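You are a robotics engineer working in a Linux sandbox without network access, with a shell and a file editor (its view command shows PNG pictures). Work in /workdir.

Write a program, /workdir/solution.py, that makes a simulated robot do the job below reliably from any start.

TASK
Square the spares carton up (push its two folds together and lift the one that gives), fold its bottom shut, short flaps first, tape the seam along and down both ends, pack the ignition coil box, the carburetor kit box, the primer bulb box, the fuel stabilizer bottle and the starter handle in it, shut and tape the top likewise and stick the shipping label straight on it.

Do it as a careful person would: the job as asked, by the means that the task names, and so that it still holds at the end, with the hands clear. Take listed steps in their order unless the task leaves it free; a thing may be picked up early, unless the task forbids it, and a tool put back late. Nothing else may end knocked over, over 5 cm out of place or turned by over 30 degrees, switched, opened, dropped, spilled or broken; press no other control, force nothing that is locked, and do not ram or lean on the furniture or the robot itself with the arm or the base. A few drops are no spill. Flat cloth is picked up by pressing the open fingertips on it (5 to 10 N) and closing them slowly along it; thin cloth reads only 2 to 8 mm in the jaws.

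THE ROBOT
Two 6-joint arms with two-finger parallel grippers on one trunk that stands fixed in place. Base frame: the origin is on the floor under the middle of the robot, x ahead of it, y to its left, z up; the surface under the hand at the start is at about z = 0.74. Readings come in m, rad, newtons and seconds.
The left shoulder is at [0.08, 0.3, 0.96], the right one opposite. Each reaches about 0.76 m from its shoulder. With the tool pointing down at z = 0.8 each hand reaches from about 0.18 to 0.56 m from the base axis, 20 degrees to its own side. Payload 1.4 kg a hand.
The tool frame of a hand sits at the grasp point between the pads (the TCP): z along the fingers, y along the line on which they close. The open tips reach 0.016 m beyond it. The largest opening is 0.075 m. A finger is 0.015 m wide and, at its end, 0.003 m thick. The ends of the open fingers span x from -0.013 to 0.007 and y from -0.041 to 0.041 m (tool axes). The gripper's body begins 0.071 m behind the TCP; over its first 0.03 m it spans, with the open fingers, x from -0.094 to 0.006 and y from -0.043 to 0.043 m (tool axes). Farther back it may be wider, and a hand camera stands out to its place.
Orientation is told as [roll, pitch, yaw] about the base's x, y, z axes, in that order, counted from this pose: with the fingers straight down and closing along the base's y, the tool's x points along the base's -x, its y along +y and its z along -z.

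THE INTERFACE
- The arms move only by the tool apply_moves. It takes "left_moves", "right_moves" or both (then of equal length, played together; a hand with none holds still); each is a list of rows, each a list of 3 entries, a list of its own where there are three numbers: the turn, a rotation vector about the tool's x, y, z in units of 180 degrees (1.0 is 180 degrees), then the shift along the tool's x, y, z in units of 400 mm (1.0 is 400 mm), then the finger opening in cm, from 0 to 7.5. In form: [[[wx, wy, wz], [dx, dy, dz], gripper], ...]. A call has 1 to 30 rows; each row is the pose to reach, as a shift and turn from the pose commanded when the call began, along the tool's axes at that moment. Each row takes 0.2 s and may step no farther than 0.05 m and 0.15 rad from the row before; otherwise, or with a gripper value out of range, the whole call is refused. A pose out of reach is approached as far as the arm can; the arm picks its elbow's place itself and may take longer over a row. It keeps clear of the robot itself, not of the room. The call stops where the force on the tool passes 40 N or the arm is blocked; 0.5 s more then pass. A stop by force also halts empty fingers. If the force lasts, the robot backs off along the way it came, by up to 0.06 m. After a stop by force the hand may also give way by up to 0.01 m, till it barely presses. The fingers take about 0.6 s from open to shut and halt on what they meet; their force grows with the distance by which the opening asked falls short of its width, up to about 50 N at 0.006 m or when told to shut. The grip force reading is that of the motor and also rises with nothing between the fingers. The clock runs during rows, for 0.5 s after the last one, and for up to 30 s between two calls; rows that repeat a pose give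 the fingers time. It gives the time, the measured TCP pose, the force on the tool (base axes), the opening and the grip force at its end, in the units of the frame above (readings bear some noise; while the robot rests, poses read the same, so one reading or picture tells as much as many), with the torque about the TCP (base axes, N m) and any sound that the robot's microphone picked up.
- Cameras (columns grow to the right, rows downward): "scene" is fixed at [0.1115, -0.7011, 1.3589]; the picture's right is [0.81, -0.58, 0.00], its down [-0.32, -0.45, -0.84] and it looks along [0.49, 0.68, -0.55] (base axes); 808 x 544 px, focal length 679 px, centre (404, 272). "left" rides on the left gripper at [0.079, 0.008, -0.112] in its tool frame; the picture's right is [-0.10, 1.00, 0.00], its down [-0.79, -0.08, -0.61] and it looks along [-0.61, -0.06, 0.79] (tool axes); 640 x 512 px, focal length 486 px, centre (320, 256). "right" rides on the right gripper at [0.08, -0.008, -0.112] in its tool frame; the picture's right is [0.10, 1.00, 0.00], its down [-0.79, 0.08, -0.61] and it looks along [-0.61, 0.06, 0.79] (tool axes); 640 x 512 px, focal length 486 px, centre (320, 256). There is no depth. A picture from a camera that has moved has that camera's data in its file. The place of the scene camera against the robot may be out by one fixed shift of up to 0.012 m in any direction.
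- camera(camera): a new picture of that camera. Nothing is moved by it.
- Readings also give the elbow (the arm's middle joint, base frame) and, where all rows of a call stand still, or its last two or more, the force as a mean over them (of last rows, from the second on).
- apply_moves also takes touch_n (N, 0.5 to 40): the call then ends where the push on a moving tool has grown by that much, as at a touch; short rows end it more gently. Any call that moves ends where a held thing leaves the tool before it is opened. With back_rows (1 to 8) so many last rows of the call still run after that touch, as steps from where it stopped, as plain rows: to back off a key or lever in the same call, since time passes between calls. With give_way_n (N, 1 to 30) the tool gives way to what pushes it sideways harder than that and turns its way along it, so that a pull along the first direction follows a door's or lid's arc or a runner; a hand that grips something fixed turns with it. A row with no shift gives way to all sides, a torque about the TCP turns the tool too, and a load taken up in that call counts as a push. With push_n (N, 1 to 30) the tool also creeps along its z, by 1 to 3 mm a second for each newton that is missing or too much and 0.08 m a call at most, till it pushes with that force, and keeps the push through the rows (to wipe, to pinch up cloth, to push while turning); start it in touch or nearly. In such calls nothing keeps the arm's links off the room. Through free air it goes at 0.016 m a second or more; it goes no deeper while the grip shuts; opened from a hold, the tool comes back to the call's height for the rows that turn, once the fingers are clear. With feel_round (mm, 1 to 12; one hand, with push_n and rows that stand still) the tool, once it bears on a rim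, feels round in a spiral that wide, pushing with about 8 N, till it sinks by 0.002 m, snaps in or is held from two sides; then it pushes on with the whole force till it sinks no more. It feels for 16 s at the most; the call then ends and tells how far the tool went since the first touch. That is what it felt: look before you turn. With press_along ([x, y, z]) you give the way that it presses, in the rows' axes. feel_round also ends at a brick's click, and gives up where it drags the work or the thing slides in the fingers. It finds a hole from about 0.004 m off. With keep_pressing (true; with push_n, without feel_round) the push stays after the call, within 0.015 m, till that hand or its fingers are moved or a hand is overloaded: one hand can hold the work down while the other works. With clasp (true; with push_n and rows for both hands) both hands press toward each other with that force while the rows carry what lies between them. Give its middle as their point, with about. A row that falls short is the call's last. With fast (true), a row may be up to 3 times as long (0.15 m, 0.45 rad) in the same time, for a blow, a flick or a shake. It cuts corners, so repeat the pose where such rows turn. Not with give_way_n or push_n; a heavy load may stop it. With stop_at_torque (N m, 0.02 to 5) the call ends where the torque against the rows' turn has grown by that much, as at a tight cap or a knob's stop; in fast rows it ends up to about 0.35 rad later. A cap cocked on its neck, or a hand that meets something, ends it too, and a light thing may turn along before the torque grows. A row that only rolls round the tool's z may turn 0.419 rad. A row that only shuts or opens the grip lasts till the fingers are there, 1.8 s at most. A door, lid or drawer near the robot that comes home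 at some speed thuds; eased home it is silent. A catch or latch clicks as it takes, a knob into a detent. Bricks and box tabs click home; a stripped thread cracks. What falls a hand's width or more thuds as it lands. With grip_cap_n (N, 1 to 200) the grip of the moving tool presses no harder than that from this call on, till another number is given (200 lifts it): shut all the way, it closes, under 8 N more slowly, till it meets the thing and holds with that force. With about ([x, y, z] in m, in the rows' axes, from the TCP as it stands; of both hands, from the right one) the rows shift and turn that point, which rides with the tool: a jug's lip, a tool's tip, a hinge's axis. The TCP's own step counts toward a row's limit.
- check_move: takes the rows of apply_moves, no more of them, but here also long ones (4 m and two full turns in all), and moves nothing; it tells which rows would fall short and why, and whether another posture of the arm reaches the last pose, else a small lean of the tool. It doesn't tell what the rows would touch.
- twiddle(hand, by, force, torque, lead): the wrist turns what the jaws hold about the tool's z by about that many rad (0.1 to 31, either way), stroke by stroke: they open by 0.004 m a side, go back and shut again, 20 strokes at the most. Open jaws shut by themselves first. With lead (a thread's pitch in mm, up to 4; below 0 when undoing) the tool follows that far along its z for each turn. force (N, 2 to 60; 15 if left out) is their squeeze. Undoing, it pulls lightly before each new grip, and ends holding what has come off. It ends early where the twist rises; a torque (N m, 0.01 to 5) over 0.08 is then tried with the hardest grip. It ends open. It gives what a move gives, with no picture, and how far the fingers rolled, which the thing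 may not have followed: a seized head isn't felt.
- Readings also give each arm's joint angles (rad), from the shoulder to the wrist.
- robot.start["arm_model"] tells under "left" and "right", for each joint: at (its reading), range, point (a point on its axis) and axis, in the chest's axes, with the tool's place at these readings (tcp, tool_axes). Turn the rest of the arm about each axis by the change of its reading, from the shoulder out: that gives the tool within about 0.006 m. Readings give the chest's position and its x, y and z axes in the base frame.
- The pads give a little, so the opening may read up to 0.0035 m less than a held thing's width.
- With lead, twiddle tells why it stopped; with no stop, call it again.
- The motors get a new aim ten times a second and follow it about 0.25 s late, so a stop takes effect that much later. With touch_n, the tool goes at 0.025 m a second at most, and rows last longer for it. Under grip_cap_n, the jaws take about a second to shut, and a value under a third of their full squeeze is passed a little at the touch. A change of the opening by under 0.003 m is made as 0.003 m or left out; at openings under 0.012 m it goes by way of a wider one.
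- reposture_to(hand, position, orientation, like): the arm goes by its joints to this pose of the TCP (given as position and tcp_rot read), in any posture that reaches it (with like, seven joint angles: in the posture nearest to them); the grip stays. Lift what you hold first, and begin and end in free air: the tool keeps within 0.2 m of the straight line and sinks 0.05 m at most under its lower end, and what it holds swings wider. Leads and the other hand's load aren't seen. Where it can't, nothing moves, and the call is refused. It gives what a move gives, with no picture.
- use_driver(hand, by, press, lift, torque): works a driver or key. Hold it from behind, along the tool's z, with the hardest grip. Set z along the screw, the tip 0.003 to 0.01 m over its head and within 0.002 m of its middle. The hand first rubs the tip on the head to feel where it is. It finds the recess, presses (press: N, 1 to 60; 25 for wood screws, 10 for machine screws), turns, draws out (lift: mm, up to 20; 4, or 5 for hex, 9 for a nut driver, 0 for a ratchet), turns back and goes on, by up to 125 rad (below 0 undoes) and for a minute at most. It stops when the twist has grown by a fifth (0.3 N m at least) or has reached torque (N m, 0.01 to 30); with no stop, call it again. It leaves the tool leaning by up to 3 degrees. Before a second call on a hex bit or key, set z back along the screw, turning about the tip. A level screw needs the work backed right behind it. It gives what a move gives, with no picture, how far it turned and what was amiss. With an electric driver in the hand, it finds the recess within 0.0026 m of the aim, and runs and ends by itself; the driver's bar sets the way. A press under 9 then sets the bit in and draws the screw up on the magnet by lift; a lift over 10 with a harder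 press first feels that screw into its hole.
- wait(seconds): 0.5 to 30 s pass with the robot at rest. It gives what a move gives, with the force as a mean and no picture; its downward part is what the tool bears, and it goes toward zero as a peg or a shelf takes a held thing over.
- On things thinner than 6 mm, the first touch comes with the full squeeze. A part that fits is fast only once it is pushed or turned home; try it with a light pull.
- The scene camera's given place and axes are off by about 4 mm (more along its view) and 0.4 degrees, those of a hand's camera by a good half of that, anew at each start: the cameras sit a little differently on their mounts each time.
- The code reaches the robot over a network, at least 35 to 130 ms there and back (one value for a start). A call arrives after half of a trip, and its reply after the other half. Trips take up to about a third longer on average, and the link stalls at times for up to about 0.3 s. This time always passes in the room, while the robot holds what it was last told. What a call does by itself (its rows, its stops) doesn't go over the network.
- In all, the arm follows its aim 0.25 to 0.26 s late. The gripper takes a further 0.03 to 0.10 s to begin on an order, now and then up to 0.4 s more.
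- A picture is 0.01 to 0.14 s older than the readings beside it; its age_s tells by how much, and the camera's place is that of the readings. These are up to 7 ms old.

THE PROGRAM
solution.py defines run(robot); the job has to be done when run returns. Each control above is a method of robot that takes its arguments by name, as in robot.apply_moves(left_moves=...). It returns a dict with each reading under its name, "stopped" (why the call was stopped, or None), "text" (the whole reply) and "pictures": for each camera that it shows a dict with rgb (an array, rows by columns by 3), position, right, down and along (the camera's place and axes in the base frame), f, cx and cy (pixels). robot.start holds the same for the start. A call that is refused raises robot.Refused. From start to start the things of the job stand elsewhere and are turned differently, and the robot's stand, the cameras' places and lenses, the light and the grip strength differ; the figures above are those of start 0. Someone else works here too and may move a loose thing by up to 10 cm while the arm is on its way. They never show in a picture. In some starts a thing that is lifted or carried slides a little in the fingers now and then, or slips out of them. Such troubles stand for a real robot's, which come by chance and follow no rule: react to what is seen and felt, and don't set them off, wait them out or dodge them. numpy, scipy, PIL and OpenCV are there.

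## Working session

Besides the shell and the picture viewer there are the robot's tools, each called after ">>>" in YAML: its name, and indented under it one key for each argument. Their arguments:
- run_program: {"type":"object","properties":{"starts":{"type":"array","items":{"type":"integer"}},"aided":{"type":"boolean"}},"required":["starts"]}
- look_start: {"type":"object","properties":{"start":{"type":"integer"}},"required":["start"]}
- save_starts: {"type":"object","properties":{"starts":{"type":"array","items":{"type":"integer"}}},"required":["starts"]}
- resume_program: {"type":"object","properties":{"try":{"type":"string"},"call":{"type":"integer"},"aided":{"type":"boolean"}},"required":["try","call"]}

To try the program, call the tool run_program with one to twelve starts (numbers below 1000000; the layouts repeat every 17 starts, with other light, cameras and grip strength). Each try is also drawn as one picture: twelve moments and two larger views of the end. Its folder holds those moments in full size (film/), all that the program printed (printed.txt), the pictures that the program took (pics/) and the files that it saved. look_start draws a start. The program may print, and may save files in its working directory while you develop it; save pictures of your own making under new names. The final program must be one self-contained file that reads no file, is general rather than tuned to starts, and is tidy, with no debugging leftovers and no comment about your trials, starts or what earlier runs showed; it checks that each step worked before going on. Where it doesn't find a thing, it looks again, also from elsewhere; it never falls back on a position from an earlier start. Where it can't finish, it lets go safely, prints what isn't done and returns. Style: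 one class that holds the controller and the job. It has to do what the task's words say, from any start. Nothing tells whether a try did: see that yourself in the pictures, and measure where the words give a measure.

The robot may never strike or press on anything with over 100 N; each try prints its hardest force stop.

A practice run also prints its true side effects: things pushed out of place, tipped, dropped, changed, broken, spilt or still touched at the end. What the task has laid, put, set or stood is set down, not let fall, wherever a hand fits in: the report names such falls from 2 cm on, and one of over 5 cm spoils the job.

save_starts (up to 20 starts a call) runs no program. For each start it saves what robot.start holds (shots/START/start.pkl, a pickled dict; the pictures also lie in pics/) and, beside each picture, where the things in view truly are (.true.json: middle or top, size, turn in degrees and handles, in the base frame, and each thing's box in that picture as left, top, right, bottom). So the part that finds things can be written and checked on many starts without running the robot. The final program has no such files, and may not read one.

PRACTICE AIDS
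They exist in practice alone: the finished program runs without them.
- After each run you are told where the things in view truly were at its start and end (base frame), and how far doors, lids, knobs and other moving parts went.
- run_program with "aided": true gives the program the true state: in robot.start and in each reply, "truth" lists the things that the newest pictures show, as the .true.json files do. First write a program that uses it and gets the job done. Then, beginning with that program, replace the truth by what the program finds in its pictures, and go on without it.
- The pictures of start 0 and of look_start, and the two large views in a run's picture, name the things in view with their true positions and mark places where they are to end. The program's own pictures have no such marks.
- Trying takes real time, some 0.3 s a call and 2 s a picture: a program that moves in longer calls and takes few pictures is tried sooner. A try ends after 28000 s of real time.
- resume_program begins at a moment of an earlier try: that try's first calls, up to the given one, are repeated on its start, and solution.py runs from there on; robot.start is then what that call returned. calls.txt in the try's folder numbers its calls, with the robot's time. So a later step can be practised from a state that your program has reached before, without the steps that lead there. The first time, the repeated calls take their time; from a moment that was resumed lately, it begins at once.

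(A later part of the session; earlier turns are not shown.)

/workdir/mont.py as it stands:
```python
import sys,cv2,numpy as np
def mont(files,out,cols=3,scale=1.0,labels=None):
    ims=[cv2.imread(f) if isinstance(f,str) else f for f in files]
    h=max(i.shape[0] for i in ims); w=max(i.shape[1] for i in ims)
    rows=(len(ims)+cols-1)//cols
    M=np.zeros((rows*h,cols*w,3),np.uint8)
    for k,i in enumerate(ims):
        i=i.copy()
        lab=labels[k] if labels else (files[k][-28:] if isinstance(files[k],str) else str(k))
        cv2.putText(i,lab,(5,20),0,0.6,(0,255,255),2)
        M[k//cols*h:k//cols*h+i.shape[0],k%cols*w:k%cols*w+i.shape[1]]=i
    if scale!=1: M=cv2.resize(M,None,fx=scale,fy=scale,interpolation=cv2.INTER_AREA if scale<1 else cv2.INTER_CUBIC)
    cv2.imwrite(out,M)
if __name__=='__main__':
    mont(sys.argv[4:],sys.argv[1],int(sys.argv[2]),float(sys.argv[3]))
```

```bash
cd /workdir; ls runs runs/002_start3 runs/002_start3/*/; cut -c1-330 runs/002_start3/printed.txt; cat runs/002_start3/calls.txt | cut -c1-200
```

```text
runs:
002_start3

runs/002_start3:
calls.txt
film
film.png
pics
printed.txt
solution.py

runs/002_start3/film/:
00_0s.png
01_0s.png
02_8s.png
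03_8s.png
04_14s.png
05_14s.png
06_19s.png
07_19s.png
08_22s.png
09_22s.png
10_22s.png
11_22s.png

runs/002_start3/pics/:
000_left.json
000_left.png
000_right.json
000_right.png
000_scene.json
000_scene.png
002_right.json
002_right.png
004_right.json
004_right.png
007_right.json
007_right.png
010_right.json
010_right.png
012_right.json
012_right.png
015_right.json
015_right.png
017_right.json
017_right.png
018_scene.json
018_scene.png
/workdir/runs/002_start3 ['.link', 'solution.py', 'printed.txt', 'pics']
move 13 2.3098955154418945 err [-0.0043  0.0019  0.0013] [-0.29  0.52 -0.29] None [] [-0.15, 0.169, 0.0, 1.756, 1.223, 1.578, -0.145] [-1.7, 0.8, -1.2]
t: 3.2
left_position: [0.2778, 0.3294, 1.0291]
left_tcp_rot: [0.01, -0.005, 0.002]
left_ft_force: [0.1, 0.9, 0.2]
left_wrist_torque: [0.01, 0.01, 0.03]
left_width: 0.0751
left_grasp_force: 0.0
left_joint angles: [-0.106, -0.024, 0.0, 1.653, 1.506, 1.58, -0.105]
left_elbow: [0.0741, 0.301, 1.224]
right_position: [0.3257, -0.3481, 0.9513]
right_tcp_rot: [-0.005, 0.009, -0.005]
right_ft_force: [-1.7, 0.8, -1.2]
right_wrist_torque: [-0.03, 0.0, -0.03]
right_width: 0.0751
right_grasp_force: 0.0
right_joint angles: [-0.15, 0.169, 0.0, 1.756, 1.223, 1.578, -0.145]
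right_elbow: [0.1239, -0.3099, 1.2201]
right joints allow a turn about the tool's z of: [2.269, -1.92]
chest position: [-0.0002, 0.0001, 0.9599]
chest axes: [[1.0, 0.0, 0.0], [0.0, 1.0, 0.0], [0.0, 0.0, 1.0]]
cam right 0.6568198204040527 ['stopped', 'text', 'taken', 'truth', 'pictures']
taken
[{'name': 'spares carton', 'centre': [0.357, 0.124, 0.742], 'size': [0.21, 0.096, 0.004], 'yaw': -76.0, 'tilt': 0, 'foot_top_z': [0.74, 0.743]}, {'name': 'ignition coil box', 'centre': [0.568, 0.298, 0.758], 'size': [0.085, 0.052, 0.036], 'yaw': -24.0, 'tilt': 0, 'foot_top_z': [0.74, 0.776]}, {'name': 'spares carton inside', 'to
move 4 1.175267219543457 err [ 0.0001 -0.0027  0.0008] [-0.21 -0.76  0.32] None [] [-0.005, 0.552, 0.0, 1.768, 1.244, 1.578, -0.007] [-2.5, -0.4, -0.3]
cam right 0.6643002033233643 ['stopped', 'text', 'taken', 'truth', 'pictures']
move 14 3.094865322113037 err [-0.0011 -0.0012 -0.0012] [-0.51  0.69 -0.22] None [] [0.052, 0.122, 0.0, 2.199, 0.833, 1.58, -1.515] [0.4, -0.1, -0.3]
cam right 0.806053638458252 ['stopped', 'text', 'taken', 'truth', 'pictures']
move 24 4.684870481491089 err [-0.0008 -0.0009 -0.0007] [-0.21  0.9   0.1 ] None [] [0.063, 0.197, 0.0, 2.152, 0.808, 1.573, 1.285] [0.9, 0.7, -0.8]
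cam right 1.2425994873046875 ['stopped', 'text', 'taken', 'truth', 'pictures']
move 11 2.3036482334136963 err [-0.0004 -0.0001  0.0004] [-0.   -0.52 -0.69] None [] [0.187, 0.293, 0.0, 2.021, 0.819, 1.573, 0.201] [-0.9, -0.2, 0.0]
cam right 0.6262795925140381 ['stopped', 'text', 'taken', 'truth', 'pictures']
move 8 1.795485019683838 err [ 0.0067 -0.0006  0.0011] [-0.52 -2.52 -0.01] None [] [-0.101, 0.956, 0.0, 0.651, 1.491, 1.574, -0.101] [-4.4, 0.1, -1.0]
cam right 0.8876051902770996 ['stopped', 'text', 'taken', 'truth', 'pictures']
move 11 2.36967396736145 err [-0.0033 -0.002   0.0016] [-0.   0.7  0.4] None [] [0.538, 0.707, 0.0, 0.955, 0.866, 1.897, 0.426] [-2.4, -2.7, -1.4]
cam right 1.1830809116363525 ['stopped', 'text', 'taken', 'truth', 'pictures']
cam scene 1.002798318862915 ['stopped', 'text', 'taken', 'truth', 'pictures']
{'stopped': None, 'text': 'right hand would fall short: row 1 (row 1: the arm is stretched; short by 0.259 m and 0.0 rad; no clear posture reaches the last pose from here)', 'right hand would fall short': 'row 1 (row 1: the arm is stretched; short by 0.259 m and 0.0 rad; no clear posture reaches the last pose from here)', 'truth
1 3.2 s apply_moves
2 3.2 s camera
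3 4.6 s apply_moves
4 4.7 s camera
5 8.2 s apply_moves
6 8.2 s camera
7 13.6 s apply_moves
8 13.6 s camera
9 16.4 s apply_moves
10 16.4 s camera
11 18.9 s apply_moves
12 19.0 s camera
13 21.8 s apply_moves
14 21.8 s camera
15 21.9 s camera
16 21.9 s check_move
```

```bash
cd /workdir; python3 mont.py v/a.png 3 1 runs/002_start3/pics/0{02,04,07,10,12,15}_right.png; grep -A100 "^cam right" runs/002_start3/printed.txt | sed -n 3p | tr '}' '\n' | grep -i "gun\|feeder"
```

```text
, {'name': 'red tape gun', 'centre': [0.403, -0.347, 0.769], 'size': [0.307, 0.125, 0.058], 'yaw': 92.0, 'tilt': 0, 'foot_top_z': [0.74, 0.798], 'handles': [[0.424, -0.439, 0.769]]
, {'name': 'label feeder', 'centre': [0.572, -0.326, 0.777], 'size': [0.12, 0.118, 0.075], 'yaw': -63.0, 'tilt': 0, 'foot_top_z': [0.74, 0.815]
```

View /workdir/v/a.png

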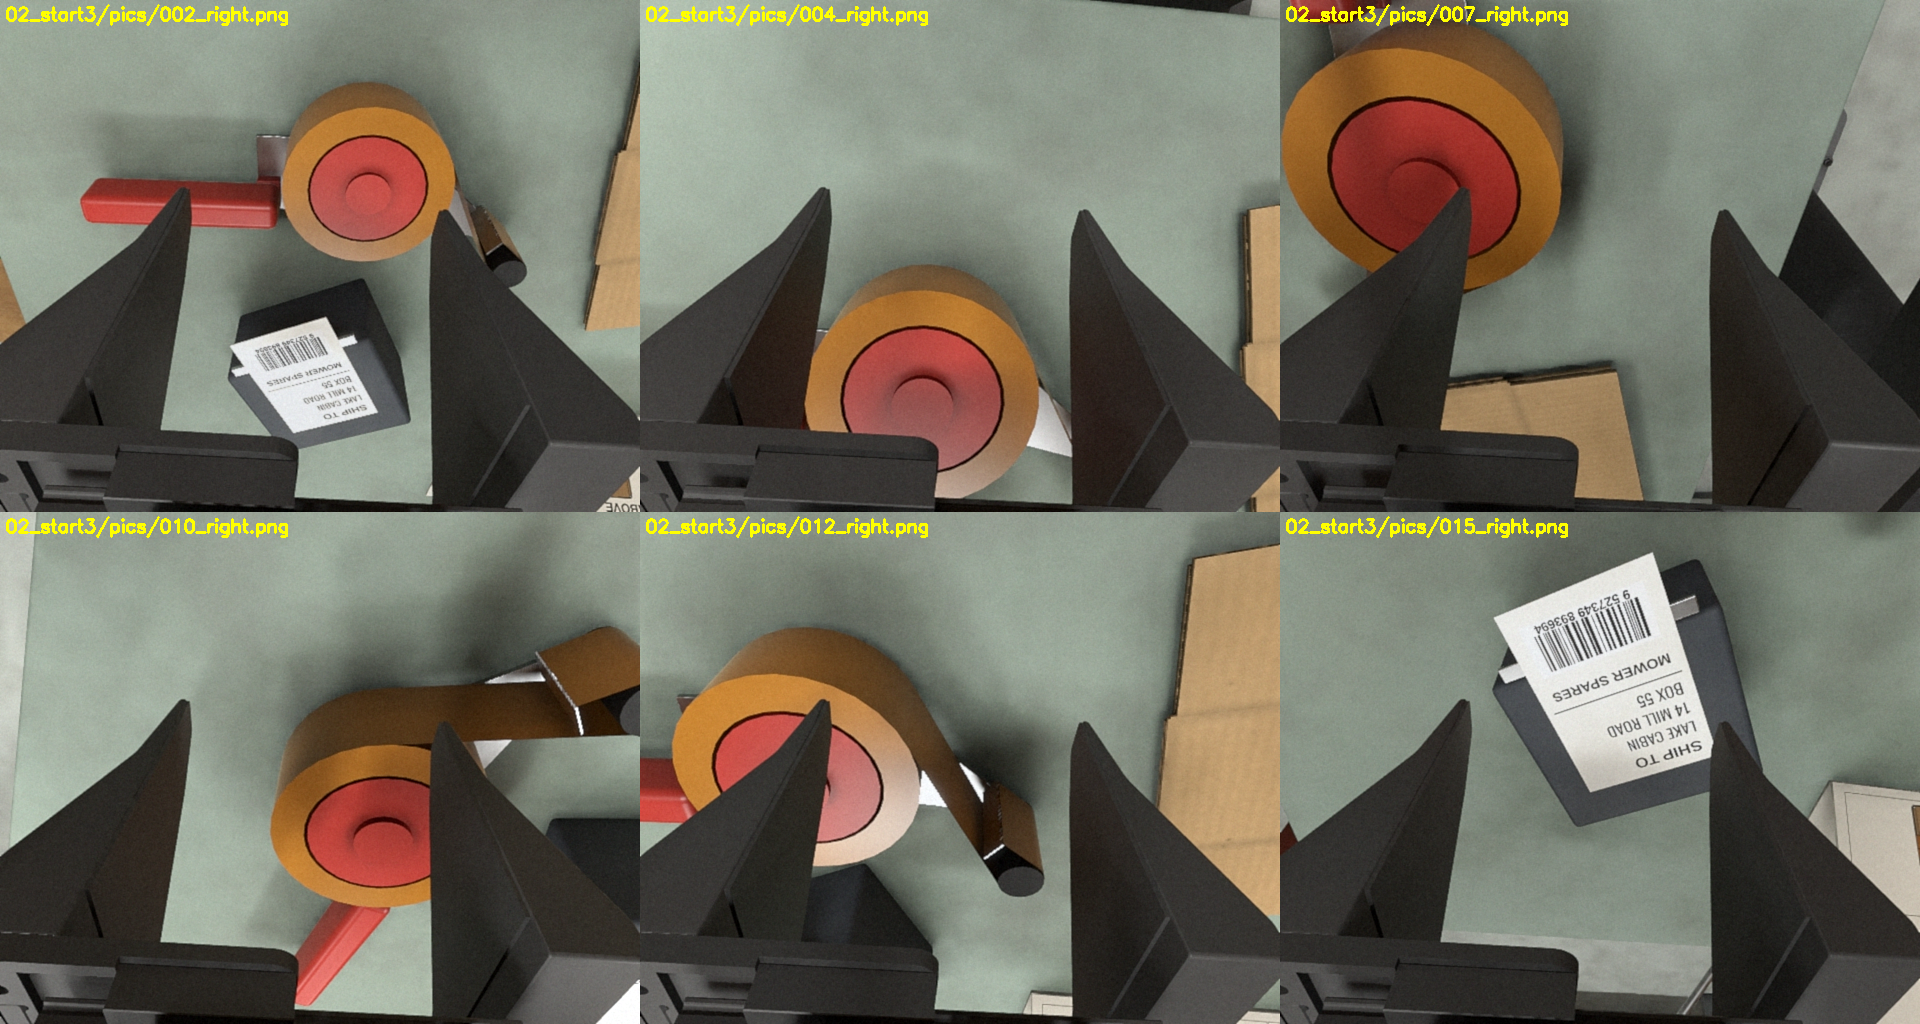

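View /workdir/runs/002_start3/film.png

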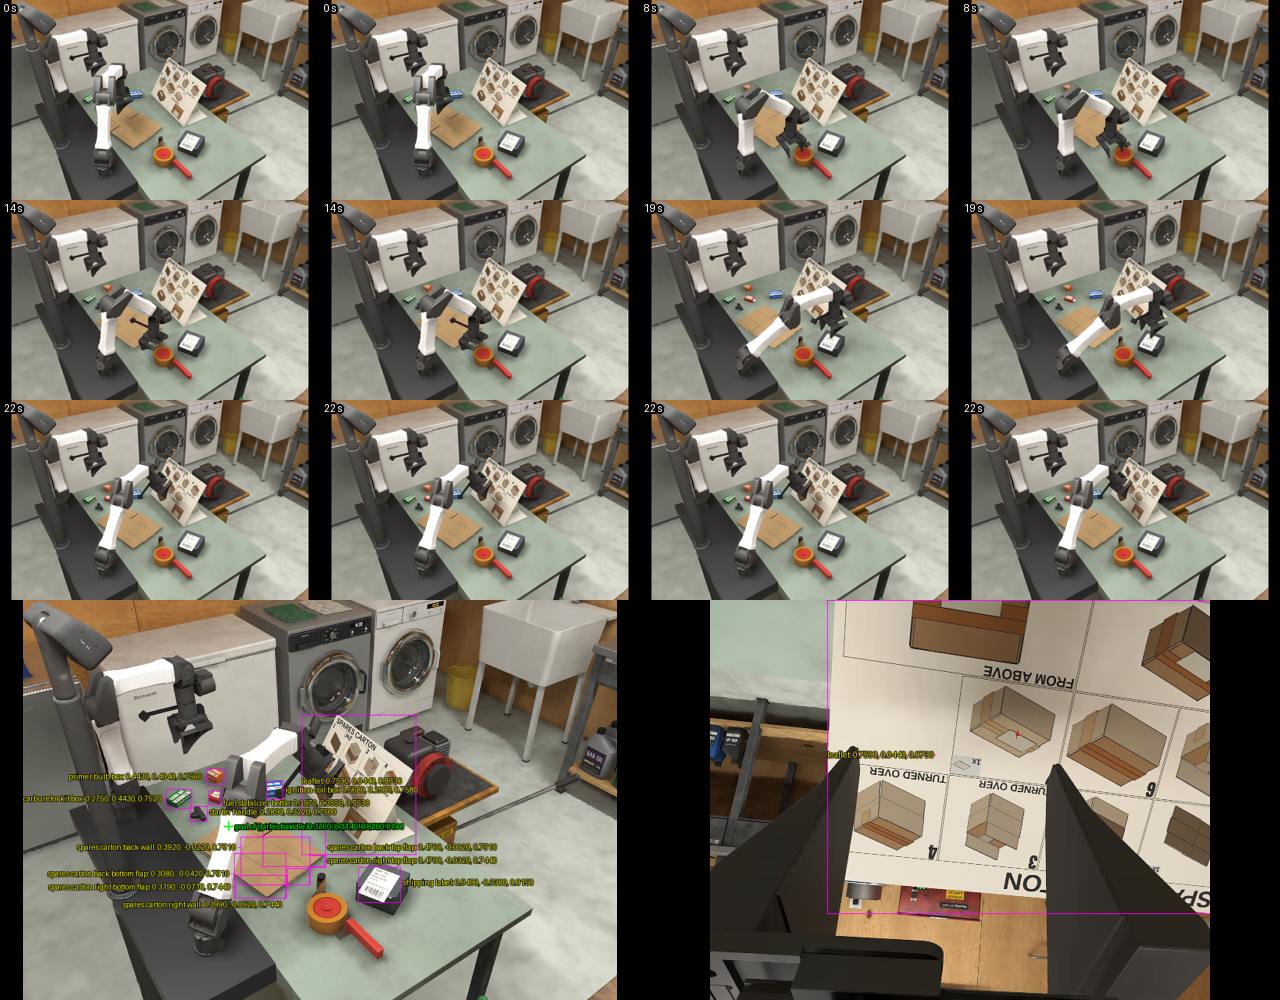

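```bash
cd /workdir; python3 -c "
import cv2,numpy as np
from mont import mont
P='runs/002_start3/pics/'
a=cv2.imread(P+'012_right.png')[200:400,240:440]; b=cv2.imread(P+'010_right.png')[90:290,440:640]; c=cv2.imread(P+'002_right.png')[170:300,420:550]
f=lambda i:cv2.resize((255*(i/255.)**0.6).astype('uint8'),(600,600),interpolation=cv2.INTER_CUBIC)
d=cv2.resize(cv2.imread(P+'017_right.png')[::-1,::-1][180:,:500],None,fx=1.2,fy=1.2)
mont([f(a),f(b),f(c),d],'v/a.png',2)
"
```

```text
(no output)
```

View /workdir/v/a.png

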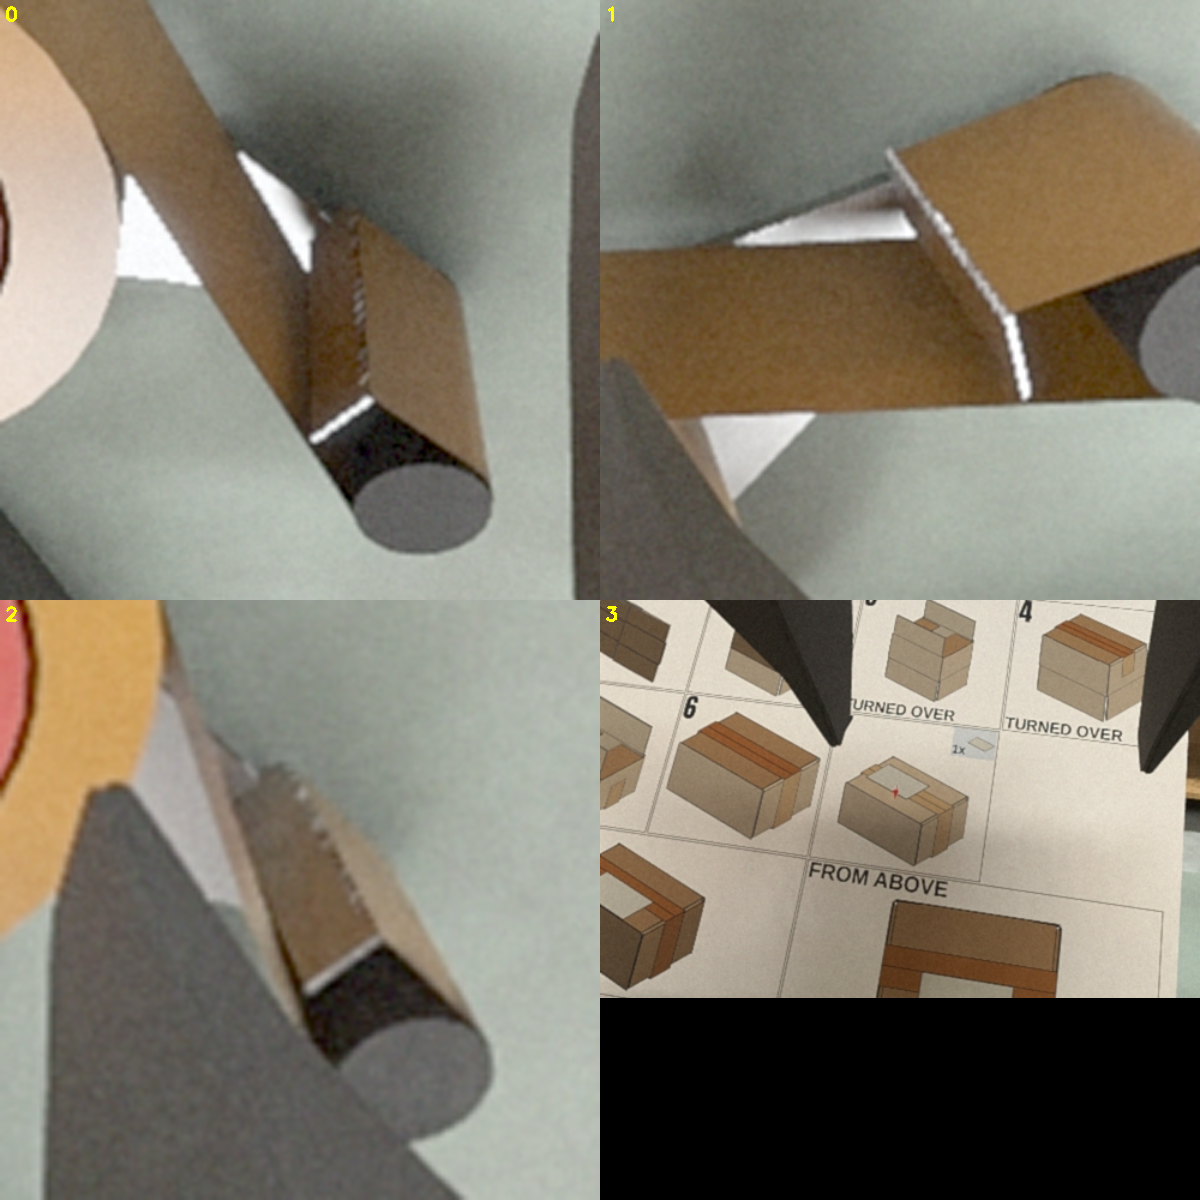

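```bash
cd /workdir; cat > lib.py <<'E'
import time,json,pickle
import numpy as np, cv2
from scipy.spatial.transform import Rotation as Rot
np.set_printoptions(precision=4,suppress=True,linewidth=200)
R0=np.diag([-1.,1.,-1.]); UP=np.array([0,0,1.]); HANDS=('left','right')
def rpy(r): return Rot.from_euler('xyz',r).as_matrix()@R0
def rv(v): return Rot.from_rotvec(np.asarray(v,float)).as_matrix()
def logr(R): return Rot.from_matrix(R).as_rotvec()
def Rz(a): return rv([0,0,np.radians(a)])
def Ry(a): return rv([0,np.radians(a),0])
def Rx(a): return rv([np.radians(a),0,0])
def V(*a): return np.array(a,float)
def unit(v): v=np.asarray(v,float); return v/np.linalg.norm(v)
def sind(a): return np.sin(np.radians(a))
def cosd(a): return np.cos(np.radians(a))
def zx(z,x):
    z=unit(z); x=unit(np.asarray(x,float)-z*np.dot(x,z)); return np.c_[x,np.cross(z,x),z]
def zy(z,y):
    z=unit(z); y=unit(np.asarray(y,float)-z*np.dot(y,z)); return np.c_[np.cross(y,z),y,z]
class Dev:
    def __init__(s,robot):
        s.robot=robot; s.r=robot.start; s.T={}; s.upd(s.r); s.n=0
        s.cmd={h:[s.pos(h),s.rot(h),s.r[h+'_width']*100] for h in HANDS}
        for h in HANDS: s.cmd[h][2]=min(7.5,s.cmd[h][2])
    def upd(s,r):
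        s.seen=set()
        for t in r.get('truth') or []: s.T[t['name']]=t; s.seen.add(t['name'])
    def pos(s,h): return np.array(s.r[h+'_position'])
    def rot(s,h): return rpy(s.r[h+'_tcp_rot'])
    def go(s,left=None,right=None,v=0.03,w=0.12,hold=0,quiet=False,**kw):
        paths={h:(p if isinstance(p,list) else [p]) for h,p in (('left',left),('right',right)) if p is not None}
        n=max(len(p) for p in paths.values())
        cur={h:list(s.cmd[h]) for h in paths}; rows={h:[] for h in paths}
        for i in range(n):
            nxt={}
            for h,P in paths.items():
                t=list(P[min(i,len(P)-1)])+[None]*3
                nxt[h]=[cur[h][k] if t[k] is None else t[k] for k in range(3)]; nxt[h][0]=np.array(nxt[h][0],float)
            m=int(max(1,*[np.ceil(max(np.linalg.norm(nxt[h][0]-cur[h][0])/v,np.linalg.norm(logr(cur[h][1].T@nxt[h][1]))/w)-1e-6) for h in paths]))
            for h in paths:
                a,b=cur[h],nxt[h]; W=logr(a[1].T@b[1])
                rows[h]+=[[a[0]+(b[0]-a[0])*k/m,a[1]@rv(W*k/m),b[2]] for k in range(1,m+1)]
            cur=nxt
        for h in paths: rows[h]+=[rows[h][-1]]*hold
        N=len(next(iter(rows.values()))); i=0
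        while i<N:
            j=min(N,i+30)
            for h in paths:
                while np.linalg.norm(logr(s.cmd[h][1].T@rows[h][j-1][1]))>2.8 and j>i+1: j-=1
            j=min([j]+[k for h in paths for k in range(i+1,j) if np.linalg.norm(logr(s.cmd[h][1].T@rows[h][k][1]))>2.8])
            args={}
            for h in paths:
                p0,Ra,_=s.cmd[h]
                args[h+'_moves']=[[(logr(Ra.T@R)/np.pi).tolist(),(Ra.T@(p-p0)/0.4).tolist(),float(g)] for p,R,g in rows[h][i:j]]
            s.r=s.robot.apply_moves(**args,**kw); s.upd(s.r); s.n+=1
            for h in paths: s.cmd[h]=list(rows[h][j-1])
            if s.r['stopped']:
                print('  STOPPED',s.r['stopped'])
                for h in paths: s.cmd[h][:2]=[s.pos(h),s.rot(h)]
                break
            i=j
        if not quiet: s.rep(list(paths))
        return not s.r['stopped']
    def rep(s,hs=HANDS):
        for h in hs:
            print(f' #{s.n} t={s.r["t"]} {h[0]} p',s.pos(h),'e(mm)',np.round(1e3*(s.pos(h)-s.cmd[h][0]),1),'deg',np.round(np.degrees(logr(s.rot(h)@s.cmd[h][1].T)),1),'F',s.r[h+'_ft_force'],'w',s.r[h+'_width'],'q',[round(x,2) for x in np.array(s.r[h+'_joint angles'])[[0,1,3,4,5,6]].tolist()])
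        for l in s.r['text'].split('\n'):
            if not l.startswith(('t:','left_','right_','chest','right joints','left joints')): print('  TEXT',l)
    def post(s,h,p,R,like=None):
        kw={} if like is None else {'like':[float(x) for x in like]}
        s.r=s.robot.reposture_to(hand=h,position=[float(x) for x in p],orientation=Rot.from_matrix(R@R0).as_euler('xyz').tolist(),**kw); s.n+=1; s.upd(s.r)
        s.cmd[h][:2]=[np.array(p,float),R]; s.rep([h])
    def wait(s,t): s.r=s.robot.wait(seconds=t); s.n+=1; s.upd(s.r)
    def cam(s,c):
        r=s.robot.camera(camera=c); s.n+=1; s.upd(r); return r['pictures'][c]
    def snap(s,name,cams=('scene',)):
        s.k=getattr(s,'k',0)+1
        for c in cams:
            p=s.cam(c); im=np.ascontiguousarray(p['rgb'][:,:,::-1])
            cv2.imwrite(f's{s.k:02d}_{name}_{c}.jpg',im,[1,95])
            pickle.dump({'pic':p,'T':{k:s.T[k] for k in s.seen},'r':{k:v for k,v in s.r.items() if k not in('pictures','truth')}},open(f's{s.k:02d}_{name}_{c}.pkl','wb'))
        s.state(name)
    def state(s,name=''):
        c=s.T.get('spares carton',{})
        print(f'== {name} #{s.n} carton',c.get('centre'),c.get('yaw'),c.get('tilt'),'' if 'spares carton' in s.seen else '(stale)',{''.join(w[0] if w!='back' else 'k' for w in k.split()[2:]):t['now'] for k,t in sorted(s.T.items()) if 'now' in t and k in s.seen})
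E
cat > b.sh <<'E'
#!/bin/bash
cat lib.py "$@" > solution.py; python3 -m py_compile solution.py
E
chmod +x b.sh
cat > e1.py <<'E'
def run(robot):
    d=Dev(robot)
    # left camera looks at right hand
    Rl=zx([0,-cosd(40),-sind(40)],[0,1,-1])
    Rl=zx([0,-1,-0.8],[0,1,-1])
    Rl=zx([0,-sind(30),-cosd(30)],[0,1,0])
    d.go(left=([0.36,0.2,0.92],Rz(-90)@Ry(-45)@R0),right=([0.36,-0.1,0.9],R0))
    d.snap('a',['left'])
    d.go(right=([0.36,-0.1,0.9],Rz(90)@R0)); d.snap('b',['left'])
    d.go(right=(None,None,0),hold=3); d.snap('c',['left'])
    d.go(right=([0.36,-0.1,0.9],Rz(0)@R0)); d.snap('d',['left'])
    d.go(right=([0.36,-0.1,0.9],Rz(-60)@R0,7.5)); d.snap('e',['left'])
    d.go(right=([0.36,-0.05,0.95],Rz(90)@Ry(-80)@R0,7.5)); d.snap('f',['left','scene'])
E
./b.sh e1.py
```

```text
(no output)
```

>>> run_program:
  starts: [0]

```text
start 0: the program ran to its end; ended at 20 s after 13 calls; force stops 0; side effects: none; picture: runs/003_start0/film.png
truly, at the start (base frame, m): spares carton middle [0.35, 0.035, 0.742], turned 2.0 degrees; ignition coil box middle [0.581, 0.357, 0.758], turned 4.0 degrees; spares carton inside top [0.352, -0.007, 0.818], turned 2.0 degrees; carburetor kit box middle [0.346, 0.229, 0.752], turned 122.0 degrees; primer bulb box middle [0.476, 0.297, 0.756], turned -134.0 degrees; fuel stabilizer bottle middle [0.307, 0.458, 0.753], turned 176.0 degrees; starter handle middle [0.248, 0.343, 0.75], turned -90.0 degrees; shipping label middle [0.534, -0.339, 0.815], turned -63.0 degrees; spares carton left wall middle [0.32, 0.034, 0.748], turned to 2.0 degrees (shut 90.0, open 0.0); spares carton left bottom flap middle [0.323, -0.048, 0.748], turned to 0.0 degrees (shut 90.0, open 0.0); spares carton front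 bottom flap middle [0.353, -0.051, 0.742], turned to 0.0 degrees (shut 90.0, open 0.0); spares carton left top flap middle [0.317, 0.117, 0.748], turned to 0.0 degrees (shut 90.0, open 0.0); spares carton front top flap middle [0.347, 0.122, 0.742], turned to 0.0 degrees (shut 90.0, open 0.0); spares carton back wall middle [0.5, 0.041, 0.751], turned to 178.0 degrees (shut 90.0, open 0.0); spares carton back bottom flap middle [0.503, -0.045, 0.751], turned to 0.0 degrees (shut 90.0, open 0.0); spares carton back top flap middle [0.497, 0.127, 0.751], turned to 0.0 degrees (shut 90.0, open 0.0)
truly, at the end (base frame, m): spares carton middle [0.35, 0.035, 0.742], turned 2.0 degrees; spares carton inside top [0.352, -0.007, 0.818], turned 2.0 degrees; carburetor kit box middle [0.346, 0.229, 0.752], turned 122.0 degrees; fuel stabilizer bottle middle [0.307, 0.458, 0.753], turned 176.0 degrees; starter handle middle [0.248, 0.343, 0.75], turned -90.0 degrees; shipping label middle [0.534, -0.339, 0.815], turned -63.0 degrees; spares carton front top flap middle [0.347, 0.122, 0.742], turned to 0.0 degrees (shut 90.0, open 0.0); spares carton left top flap middle [0.317, 0.117, 0.748], turned to 0.0 degrees (shut 90.0, open 0.0); spares carton left bottom flap middle [0.323, -0.048, 0.748], turned to 0.0 degrees (shut 90.0, open 0.0); spares carton front bottom flap middle [0.353, -0.051, 0.742], turned to 0.0 degrees (shut 90.0, open 0.0); spares carton left wall middle [0.32, 0.034, 0.748], turned to 2.0 degrees (shut 90.0, open 0.0); spares carton back top flap middle [0.497, 0.127, 0.751], turned to 0.0 degrees (shut 90.0, open 0.0); spares carton back bottom flap middle [0.503, -0.045, 0.751], turned to 0.0 degrees (shut 90.0, open 0.0); spares carton back wall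 middle [0.5, 0.041, 0.751], turned to 178.0 degrees (shut 90.0, open 0.0); spares carton right bottom flap middle [0.533, -0.04, 0.744], turned to -0.0 degrees (shut 90.0, open 0.0); red tape gun middle [0.359, -0.298, 0.769], turned 86.0 degrees
truly, parts that move: spares carton left wall turns from 90 (shut) to 0 (open) degrees: 2 at the start, 2 to 2 on the way, 2 at the end; spares carton left bottom flap turns from 90 (shut) to 0 (open) degrees: 0 at the start, 0 to 0 on the way, 0 at the end; spares carton front bottom flap turns from 90 (shut) to 0 (open) degrees: 0 at the start, 0 to 0 on the way, 0 at the end; spares carton left top flap turns from 90 (shut) to 0 (open) degrees: 0 at the start, 0 to 0 on the way, 0 at the end; spares carton front top flap turns from 90 (shut) to 0 (open) degrees: 0 at the start, 0 to 0 on the way, 0 at the end; spares carton back wall turns from 90 (shut) to 0 (open) degrees: 178 at the start, 178 to 178 on the way, 178 at the end; spares carton back bottom flap turns from 90 (shut) to 0 (open) degrees: 0 at the start, 0 to 0 on the way, 0 at the end; spares carton back top flap turns from 90 (shut) to 0 (open) degrees: 0 at the start, 0 to 0 on the way, 0 at the end
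 #1 t=3.6 l p [0.3594 0.2007 0.9202] e(mm) [-0.6  0.7  0.2] deg [ 0.8 -0.1  0.3] F [-0.5, -0.9, 0.0] w 0.075 q [0.05, 0.13, 1.99, 0.96, 0.8, -1.49]
 #1 t=3.6 r p [ 0.3582 -0.0992  0.9053] e(mm) [-1.8  0.8  5.3] deg [ 0.4 -0.2 -0.4] F [-0.7, 0.4, 0.9] w 0.075 q [0.53, 0.5, 1.49, 1.14, 1.57, 0.54]
== a #2 carton None None None (stale) {}
 #3 t=7.0 r p [ 0.359  -0.1021  0.8958] e(mm) [-1.  -2.1 -4.2] deg [-0.5  0.8 -0.6] F [1.3, 1.5, 0.2] w 0.075 q [0.68, 0.49, 1.55, 1.12, 1.57, -0.88]
== b #4 carton None None None (stale) {}
 #5 t=9.0 r p [ 0.3588 -0.1023  0.8957] e(mm) [-1.2 -2.3 -4.3] deg [-0.6  0.8 -0.6] F [0.6, 0.8, 0.5] w 0.0 q [0.68, 0.49, 1.55, 1.12, 1.57, -0.88]
== c #6 carton None None None (stale) {}
 #7 t=12.4 r p [ 0.3608 -0.0975  0.898 ] e(mm) [ 0.8  2.5 -2. ] deg [-0.1  0.3  0.8] F [0.8, 0.5, -0.2] w 0.0 q [0.53, 0.53, 1.48, 1.14, 1.57, 0.52]
== d #8 carton None None None (stale) {}
 #9 t=15.0 r p [ 0.3593 -0.099   0.8968] e(mm) [-0.7  1.  -3.2] deg [-0.3  0.8  0.6] F [1.7, 0.3, 0.1] w 0.075 q [0.47, 0.39, 1.69, 1.07, 1.57, 1.5]
== e #10 carton None None None (stale) {}
 #11 t=20.2 r p [ 0.3583 -0.0498  0.9506] e(mm) [-1.7  0.2  0.6] deg [ 0.3 -0.2 -0.1] F [-1.3, -0.1, -0.3] w 0.075 q [0.3, 0.13, 2.38, -0.43, 0.35, -0.49]
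== f #13 carton None None None (stale) {}
```

```bash
cd /workdir; cat > m.sh <<'E'
#!/bin/bash
# m.sh cols scale [glob]  -> montage of the last run's snaps
d=$(ls -d runs/* | sort | tail -1); python3 mont.py v/a.png $1 $2 $d/${3:-s}*${4}.jpg; echo $d
E
chmod +x m.sh; python3 -c "
import cv2,glob
from mont import mont
mont([(255*(cv2.imread(f)/255.)**0.6).astype('uint8') for f in sorted(glob.glob('runs/003*/s*left.jpg'))],'v/a.png',3)"
```

```text
(no output)
```

View /workdir/v/a.png

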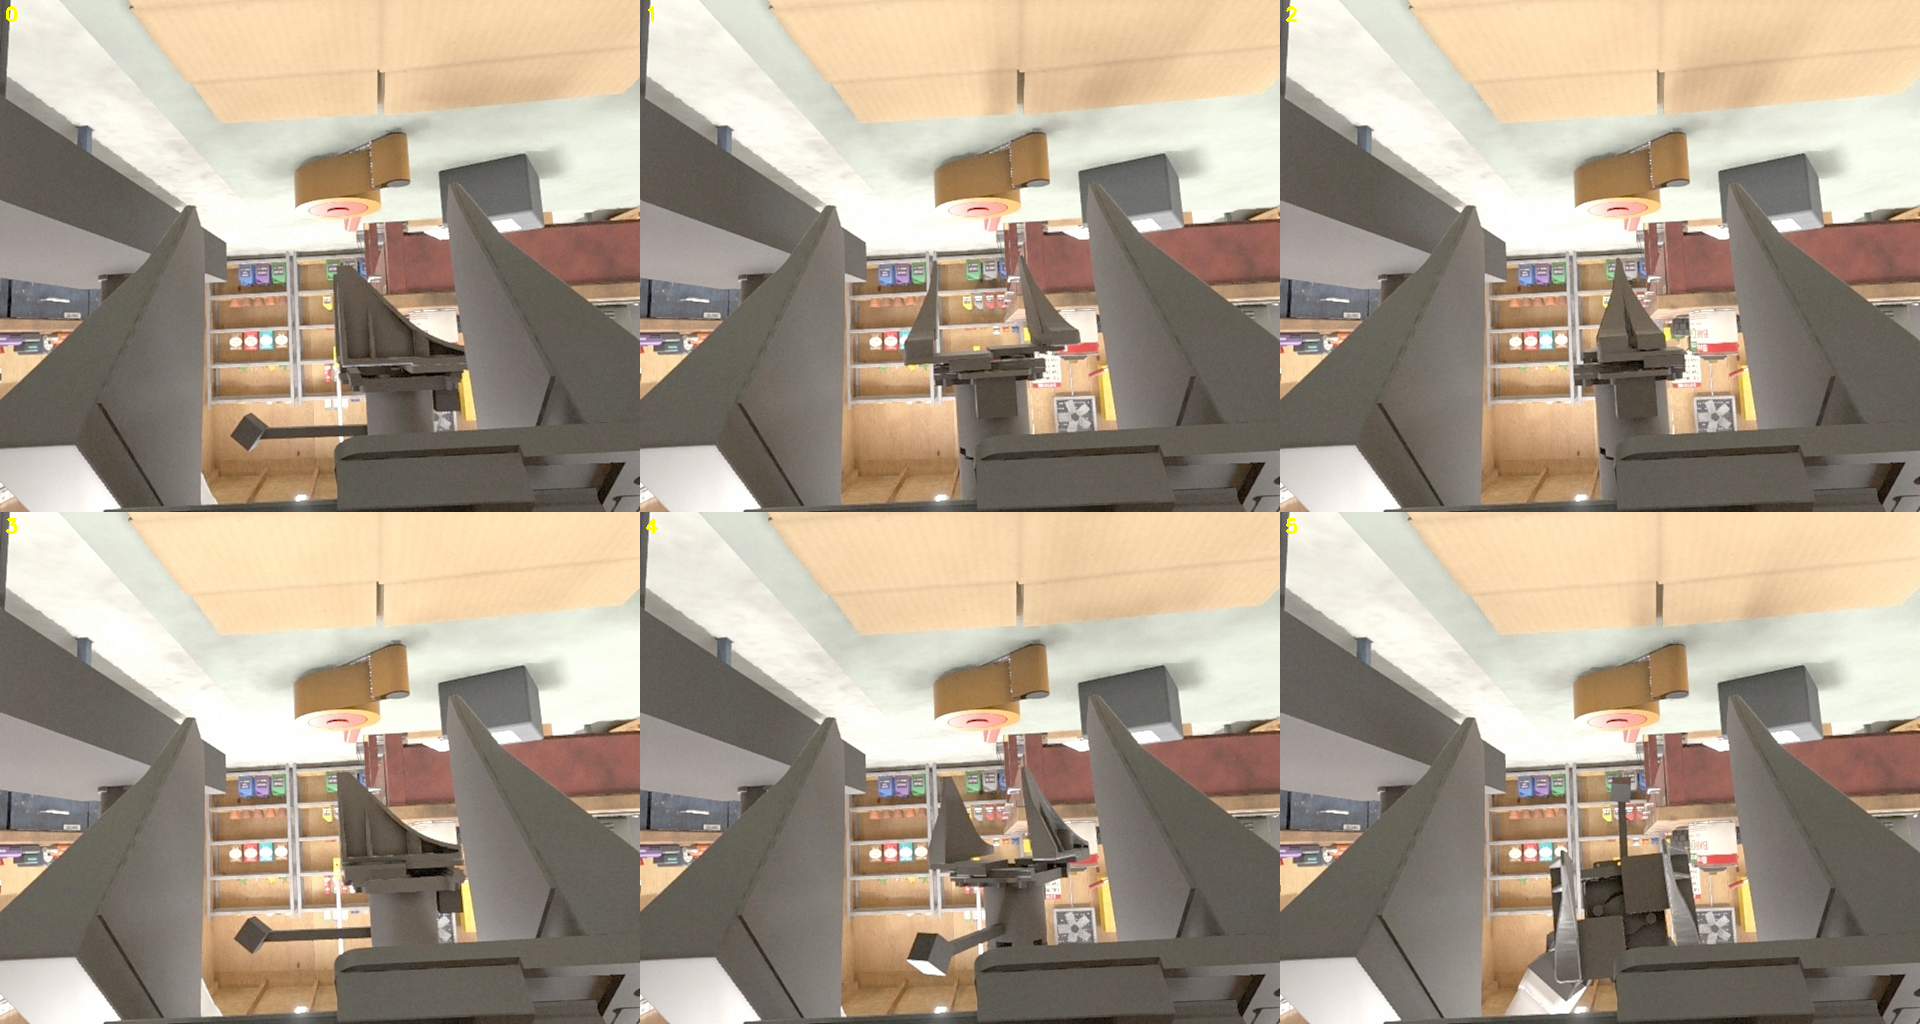

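```bash
cd /workdir; cat > e2.py <<'E'
def run(robot):
    d=Dev(robot)
    c=d.T['spares carton']; o=V(*c['centre'][:2],0.74); C=Rz(c['yaw']); ex,ey=C[:,0],C[:,1]
    def tool(dirn,phi): return zx(dirn*cosd(phi)-UP*sind(phi),-ey)
    def at(tip,R,g=0): return (tip-0.016*R[:,2]+0.003*R[:,0],R,g)
    A=o-0.107*ex; B=o+0.105*ex
    Rl=tool(ex,45); Rr=tool(-ex,45)
    d.go(left=at(A-0.015*ex+0.06*UP,Rl),right=at(B+0.172*ex+0.06*UP,Rr))
    d.go(left=at(A-0.015*ex+0.02*UP,Rl),right=at(B+0.172*ex+0.02*UP,Rr))
    d.snap('pre',['scene','left','right'])
    for z in (0.01,0.0,-0.006):
        d.go(left=at(A-0.015*ex+z*UP,Rl),right=at(B+0.172*ex+z*UP,Rr),v=0.005)
    d.go(left=at(A+0.002*ex-0.004*UP,Rl),right=at(B+0.148*ex-0.004*UP,Rr),v=0.004)
    d.snap('touch',['scene','left','right'])
    def arc(th,r=0.135): return at(B+r*(ex*cosd(th)+UP*sind(th)),Rr)
    d.go(right=at(B+0.138*ex-0.002*UP,Rr),v=0.004); d.snap('push',['scene','right'])
    for a,b in ((4,12),(12,30),(30,60),(60,90)):
        d.go(right=[arc(t) for t in np.arange(a+2,b+1,2)],v=0.01); d.snap(f'th{b}',['scene'])
    d.go(right=[arc(t) for t in np.arange(88,50,-4)],v=0.01); d.snap('back',['scene'])
    d.wait(5); d.state()
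E
./b.sh e2.py
```

```text
(no output)
```

>>> run_program:
  starts: [3]
  aided: true

```text
start 3: the program ran to its end; ended at 30 s after 26 calls; force stops 0; side effects: none; picture: runs/004_start3/film.png
truly, at the start (base frame, m): spares carton middle [0.357, 0.124, 0.742], turned -76.0 degrees; ignition coil box middle [0.568, 0.298, 0.758], turned -24.0 degrees; spares carton inside top [0.316, 0.114, 0.818], turned -76.0 degrees; carburetor kit box middle [0.275, 0.443, 0.752], turned 23.0 degrees; primer bulb box middle [0.443, 0.494, 0.756], turned -74.0 degrees; fuel stabilizer bottle middle [0.397, 0.355, 0.753], turned -61.0 degrees; starter handle middle [0.289, 0.322, 0.75], turned -93.0 degrees; shipping label middle [0.549, -0.338, 0.815], turned -63.0 degrees; spares carton back bottom flap middle [0.308, -0.042, 0.751], turned to 0.0 degrees (shut 90.0, open 0.0); spares carton right bottom flap middle [0.319, -0.071, 0.744], turned to -0.0 degrees (shut 90.0, open 0.0); spares carton front bottom flap middle [0.273, 0.103, 0.742], turned to 0.0 degrees (shut 90.0, open 0.0); spares carton back wall middle [0.392, -0.022, 0.751], turned to 178.0 degrees (shut 90.0, open 0.0); spares carton left bottom flap middle [0.27, 0.134, 0.748], turned to 0.0 degrees (shut 90.0, open 0.0); spares carton right wall middle [0.399, -0.052, 0.744], turned to 2.0 degrees (shut 90.0, open 0.0); spares carton left wall middle [0.35, 0.153, 0.748], turned to 2.0 degrees (shut 90.0, open 0.0); spares carton back top flap middle [0.476, -0.002, 0.751], turned to 0.0 degrees (shut 90.0, open 0.0)
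truly, at the end (base frame, m): spares carton middle [0.357, 0.124, 0.742], turned -76.0 degrees; ignition coil box middle [0.568, 0.298, 0.758], turned -24.0 degrees; spares carton inside top [0.316, 0.114, 0.818], turned -76.0 degrees; carburetor kit box middle [0.275, 0.443, 0.752], turned 23.0 degrees; primer bulb box middle [0.443, 0.494, 0.756], turned -74.0 degrees; fuel stabilizer bottle middle [0.397, 0.355, 0.753], turned -61.0 degrees; starter handle middle [0.289, 0.322, 0.75], turned -93.0 degrees; shipping label middle [0.549, -0.338, 0.815], turned -63.0 degrees; spares carton left wall middle [0.35, 0.153, 0.748], turned to 2.0 degrees (shut 90.0, open 0.0); spares carton right wall middle [0.399, -0.052, 0.744], turned to 2.0 degrees (shut 90.0, open 0.0); spares carton back wall middle [0.392, -0.022, 0.751], turned to 178.0 degrees (shut 90.0, open 0.0); spares carton left top flap middle [0.43, 0.172, 0.748], turned to 0.0 degrees (shut 90.0, open 0.0); spares carton left bottom flap middle [0.27, 0.134, 0.748], turned to 0.0 degrees (shut 90.0, open 0.0); spares carton right top flap middle [0.479, -0.032, 0.744], turned to -0.0 degrees (shut 90.0, open 0.0); spares carton right bottom flap middle [0.319, -0.071, 0.744], turned to -0.0 degrees (shut 90.0, open 0.0); spares carton back top flap middle [0.476, -0.002, 0.751], turned to 0.0 degrees (shut 90.0, open 0.0)
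truly, parts that move: spares carton back bottom flap turns from 90 (shut) to 0 (open) degrees: 0 at the start, 0 to 0 on the way, 0 at the end; spares carton right bottom flap turns from 90 (shut) to 0 (open) degrees: -0 at the start, -0 to -0 on the way, -0 at the end; spares carton front bottom flap turns from 90 (shut) to 0 (open) degrees: 0 at the start, 0 to 0 on the way, 0 at the end; spares carton back wall turns from 90 (shut) to 0 (open) degrees: 178 at the start, 178 to 178 on the way, 178 at the end; spares carton left bottom flap turns from 90 (shut) to 0 (open) degrees: 0 at the start, 0 to 0 on the way, 0 at the end; spares carton right wall turns from 90 (shut) to 0 (open) degrees: 2 at the start, 2 to 2 on the way, 2 at the end; spares carton left wall turns from 90 (shut) to 0 (open) degrees: 2 at the start, 2 to 2 on the way, 2 at the end; spares carton back top flap turns from 90 (shut) to 0 (open) degrees: 0 at the start, 0 to 0 on the way, 0 at the end
4253 -0.1494  0.7743] e(mm) [ 1.5  7.1 29. ] deg [ 2.1  0.8 -1. ] F [-1.7, 1.2, 9.4] w 0.0 q [0.1, 1.0, 1.42, 0.87, 0.76, -0.19]
 #9 t=8.4 l p [0.3276 0.246  0.7533] e(mm) [1.6 9.9 6. ] deg [-0.4  1.   1.7] F [-1.3, 8.6, 7.6] w 0.0 q [-0.25, 0.64, 2.29, 0.2, 0.78, 0.03]
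 #9 t=8.4 r p [ 0.4278 -0.1353  0.7714] e(mm) [ 9.8 -2.1 24.1] deg [ 1.9  0.  -1.8] F [2.3, -2.3, 10.9] w 0.0 q [0.13, 0.99, 1.45, 0.8, 0.76, -0.13]
== touch #12 carton [0.357, 0.124, 0.742] -76.0 0  {'ktf': 0.0, 'kw': 178.0, 'fbf': 0.0, 'lbf': 0.0, 'ltf': 0.0, 'lw': 2.0, 'rbf': -0.0, 'rw': 2.0}
 #13 t=9.8 r p [ 0.4242 -0.1243  0.7709] e(mm) [ 8.6 -0.8 21.6] deg [ 1.7  0.1 -1.5] F [0.4, 0.0, 3.8] w 0.0 q [0.15, 0.98, 1.47, 0.76, 0.76, -0.09]
== push #15 carton [0.357, 0.124, 0.742] -76.0 0  {'kbf': 0.0, 'ktf': 0.0, 'kw': 178.0, 'lbf': 0.0, 'ltf': 0.0, 'lw': 2.0, 'rbf': -0.0, 'rw': 2.0}
 #16 t=11.5 r p [ 0.4137 -0.1188  0.7742] e(mm) [-0.5 -1.1 -5.2] deg [ 0.8  0.9 -0.3] F [0.9, -1.2, 0.0] w 0.0 q [0.18, 0.95, 1.49, 0.77, 0.77, -0.09]
== th12 #17 carton [0.357, 0.124, 0.742] -76.0 0  {'kbf': 0.0, 'ktf': 0.0, 'kw': 178.0, 'lbf': 0.0, 'ltf': 0.0, 'lw': 2.0, 'rbf': -0.0, 'rw': 2.0}
 #18 t=13.9 r p [ 0.4127 -0.1024  0.8143] e(mm) [ 2.2  0.6 -4.5] deg [ 0.9 -0.1 -0. ] F [0.7, 0.0, -0.1] w 0.0 q [0.21, 0.85, 1.5, 0.82, 0.77, -0.04]
== th30 #19 carton [0.357, 0.124, 0.742] -76.0 0  {'kbf': 0.0, 'ktf': 0.0, 'kw': 178.0, 'lbf': 0.0, 'ltf': 0.0, 'lw': 2.0, 'rbf': -0.0, 'rw': 2.0}
 #20 t=17.6 r p [ 0.3966 -0.0562  0.8621] e(mm) [-2.  -1.1 -6.1] deg [0.4 0.8 0.2] F [0.2, -0.7, -0.6] w 0.0 q [0.33, 0.74, 1.5, 0.84, 0.78, 0.12]
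== th60 #21 carton [0.357, 0.124, 0.742] -76.0 0  {'kbf': 0.0, 'kw': 178.0, 'lbf': 0.0, 'ltf': 0.0, 'lw': 2.0, 'rbf': -0.0, 'rtf': -0.0, 'rw': 2.0}
 #22 t=21.2 r p [0.3774 0.007  0.8798] e(mm) [-4.8 -3.4 -6.5] deg [-0.4  1.7  0.2] F [-0.6, -0.5, -1.0] w 0.0 q [0.48, 0.71, 1.47, 0.76, 0.81, 0.33]
== th90 #23 carton [0.357, 0.124, 0.742] -76.0 0  {'kbf': 0.0, 'ktf': 0.0, 'kw': 178.0, 'fbf': 0.0, 'lbf': 0.0, 'ltf': 0.0, 'lw': 2.0, 'rbf': -0.0, 'rw': 2.0}
 #24 t=23.9 r p [ 0.4074 -0.0684  0.8618] e(mm) [5.1 1.8 4.1] deg [-0.2 -1.5 -0.1] F [-0.8, -0.2, 1.2] w 0.0 q [0.3, 0.73, 1.49, 0.84, 0.8, 0.08]
== back #25 carton [0.357, 0.124, 0.742] -76.0 0  {'ktf': 0.0, 'kw': 178.0, 'lbf': 0.0, 'ltf': 0.0, 'lw': 2.0, 'rbf': -0.0, 'rtf': -0.0, 'rw': 2.0}
==  #26 carton [0.357, 0.124, 0.742] -76.0 0  {'ktf': 0.0, 'kw': 178.0, 'lbf': 0.0, 'ltf': 0.0, 'lw': 2.0, 'rbf': -0.0, 'rtf': -0.0, 'rw': 2.0}
```

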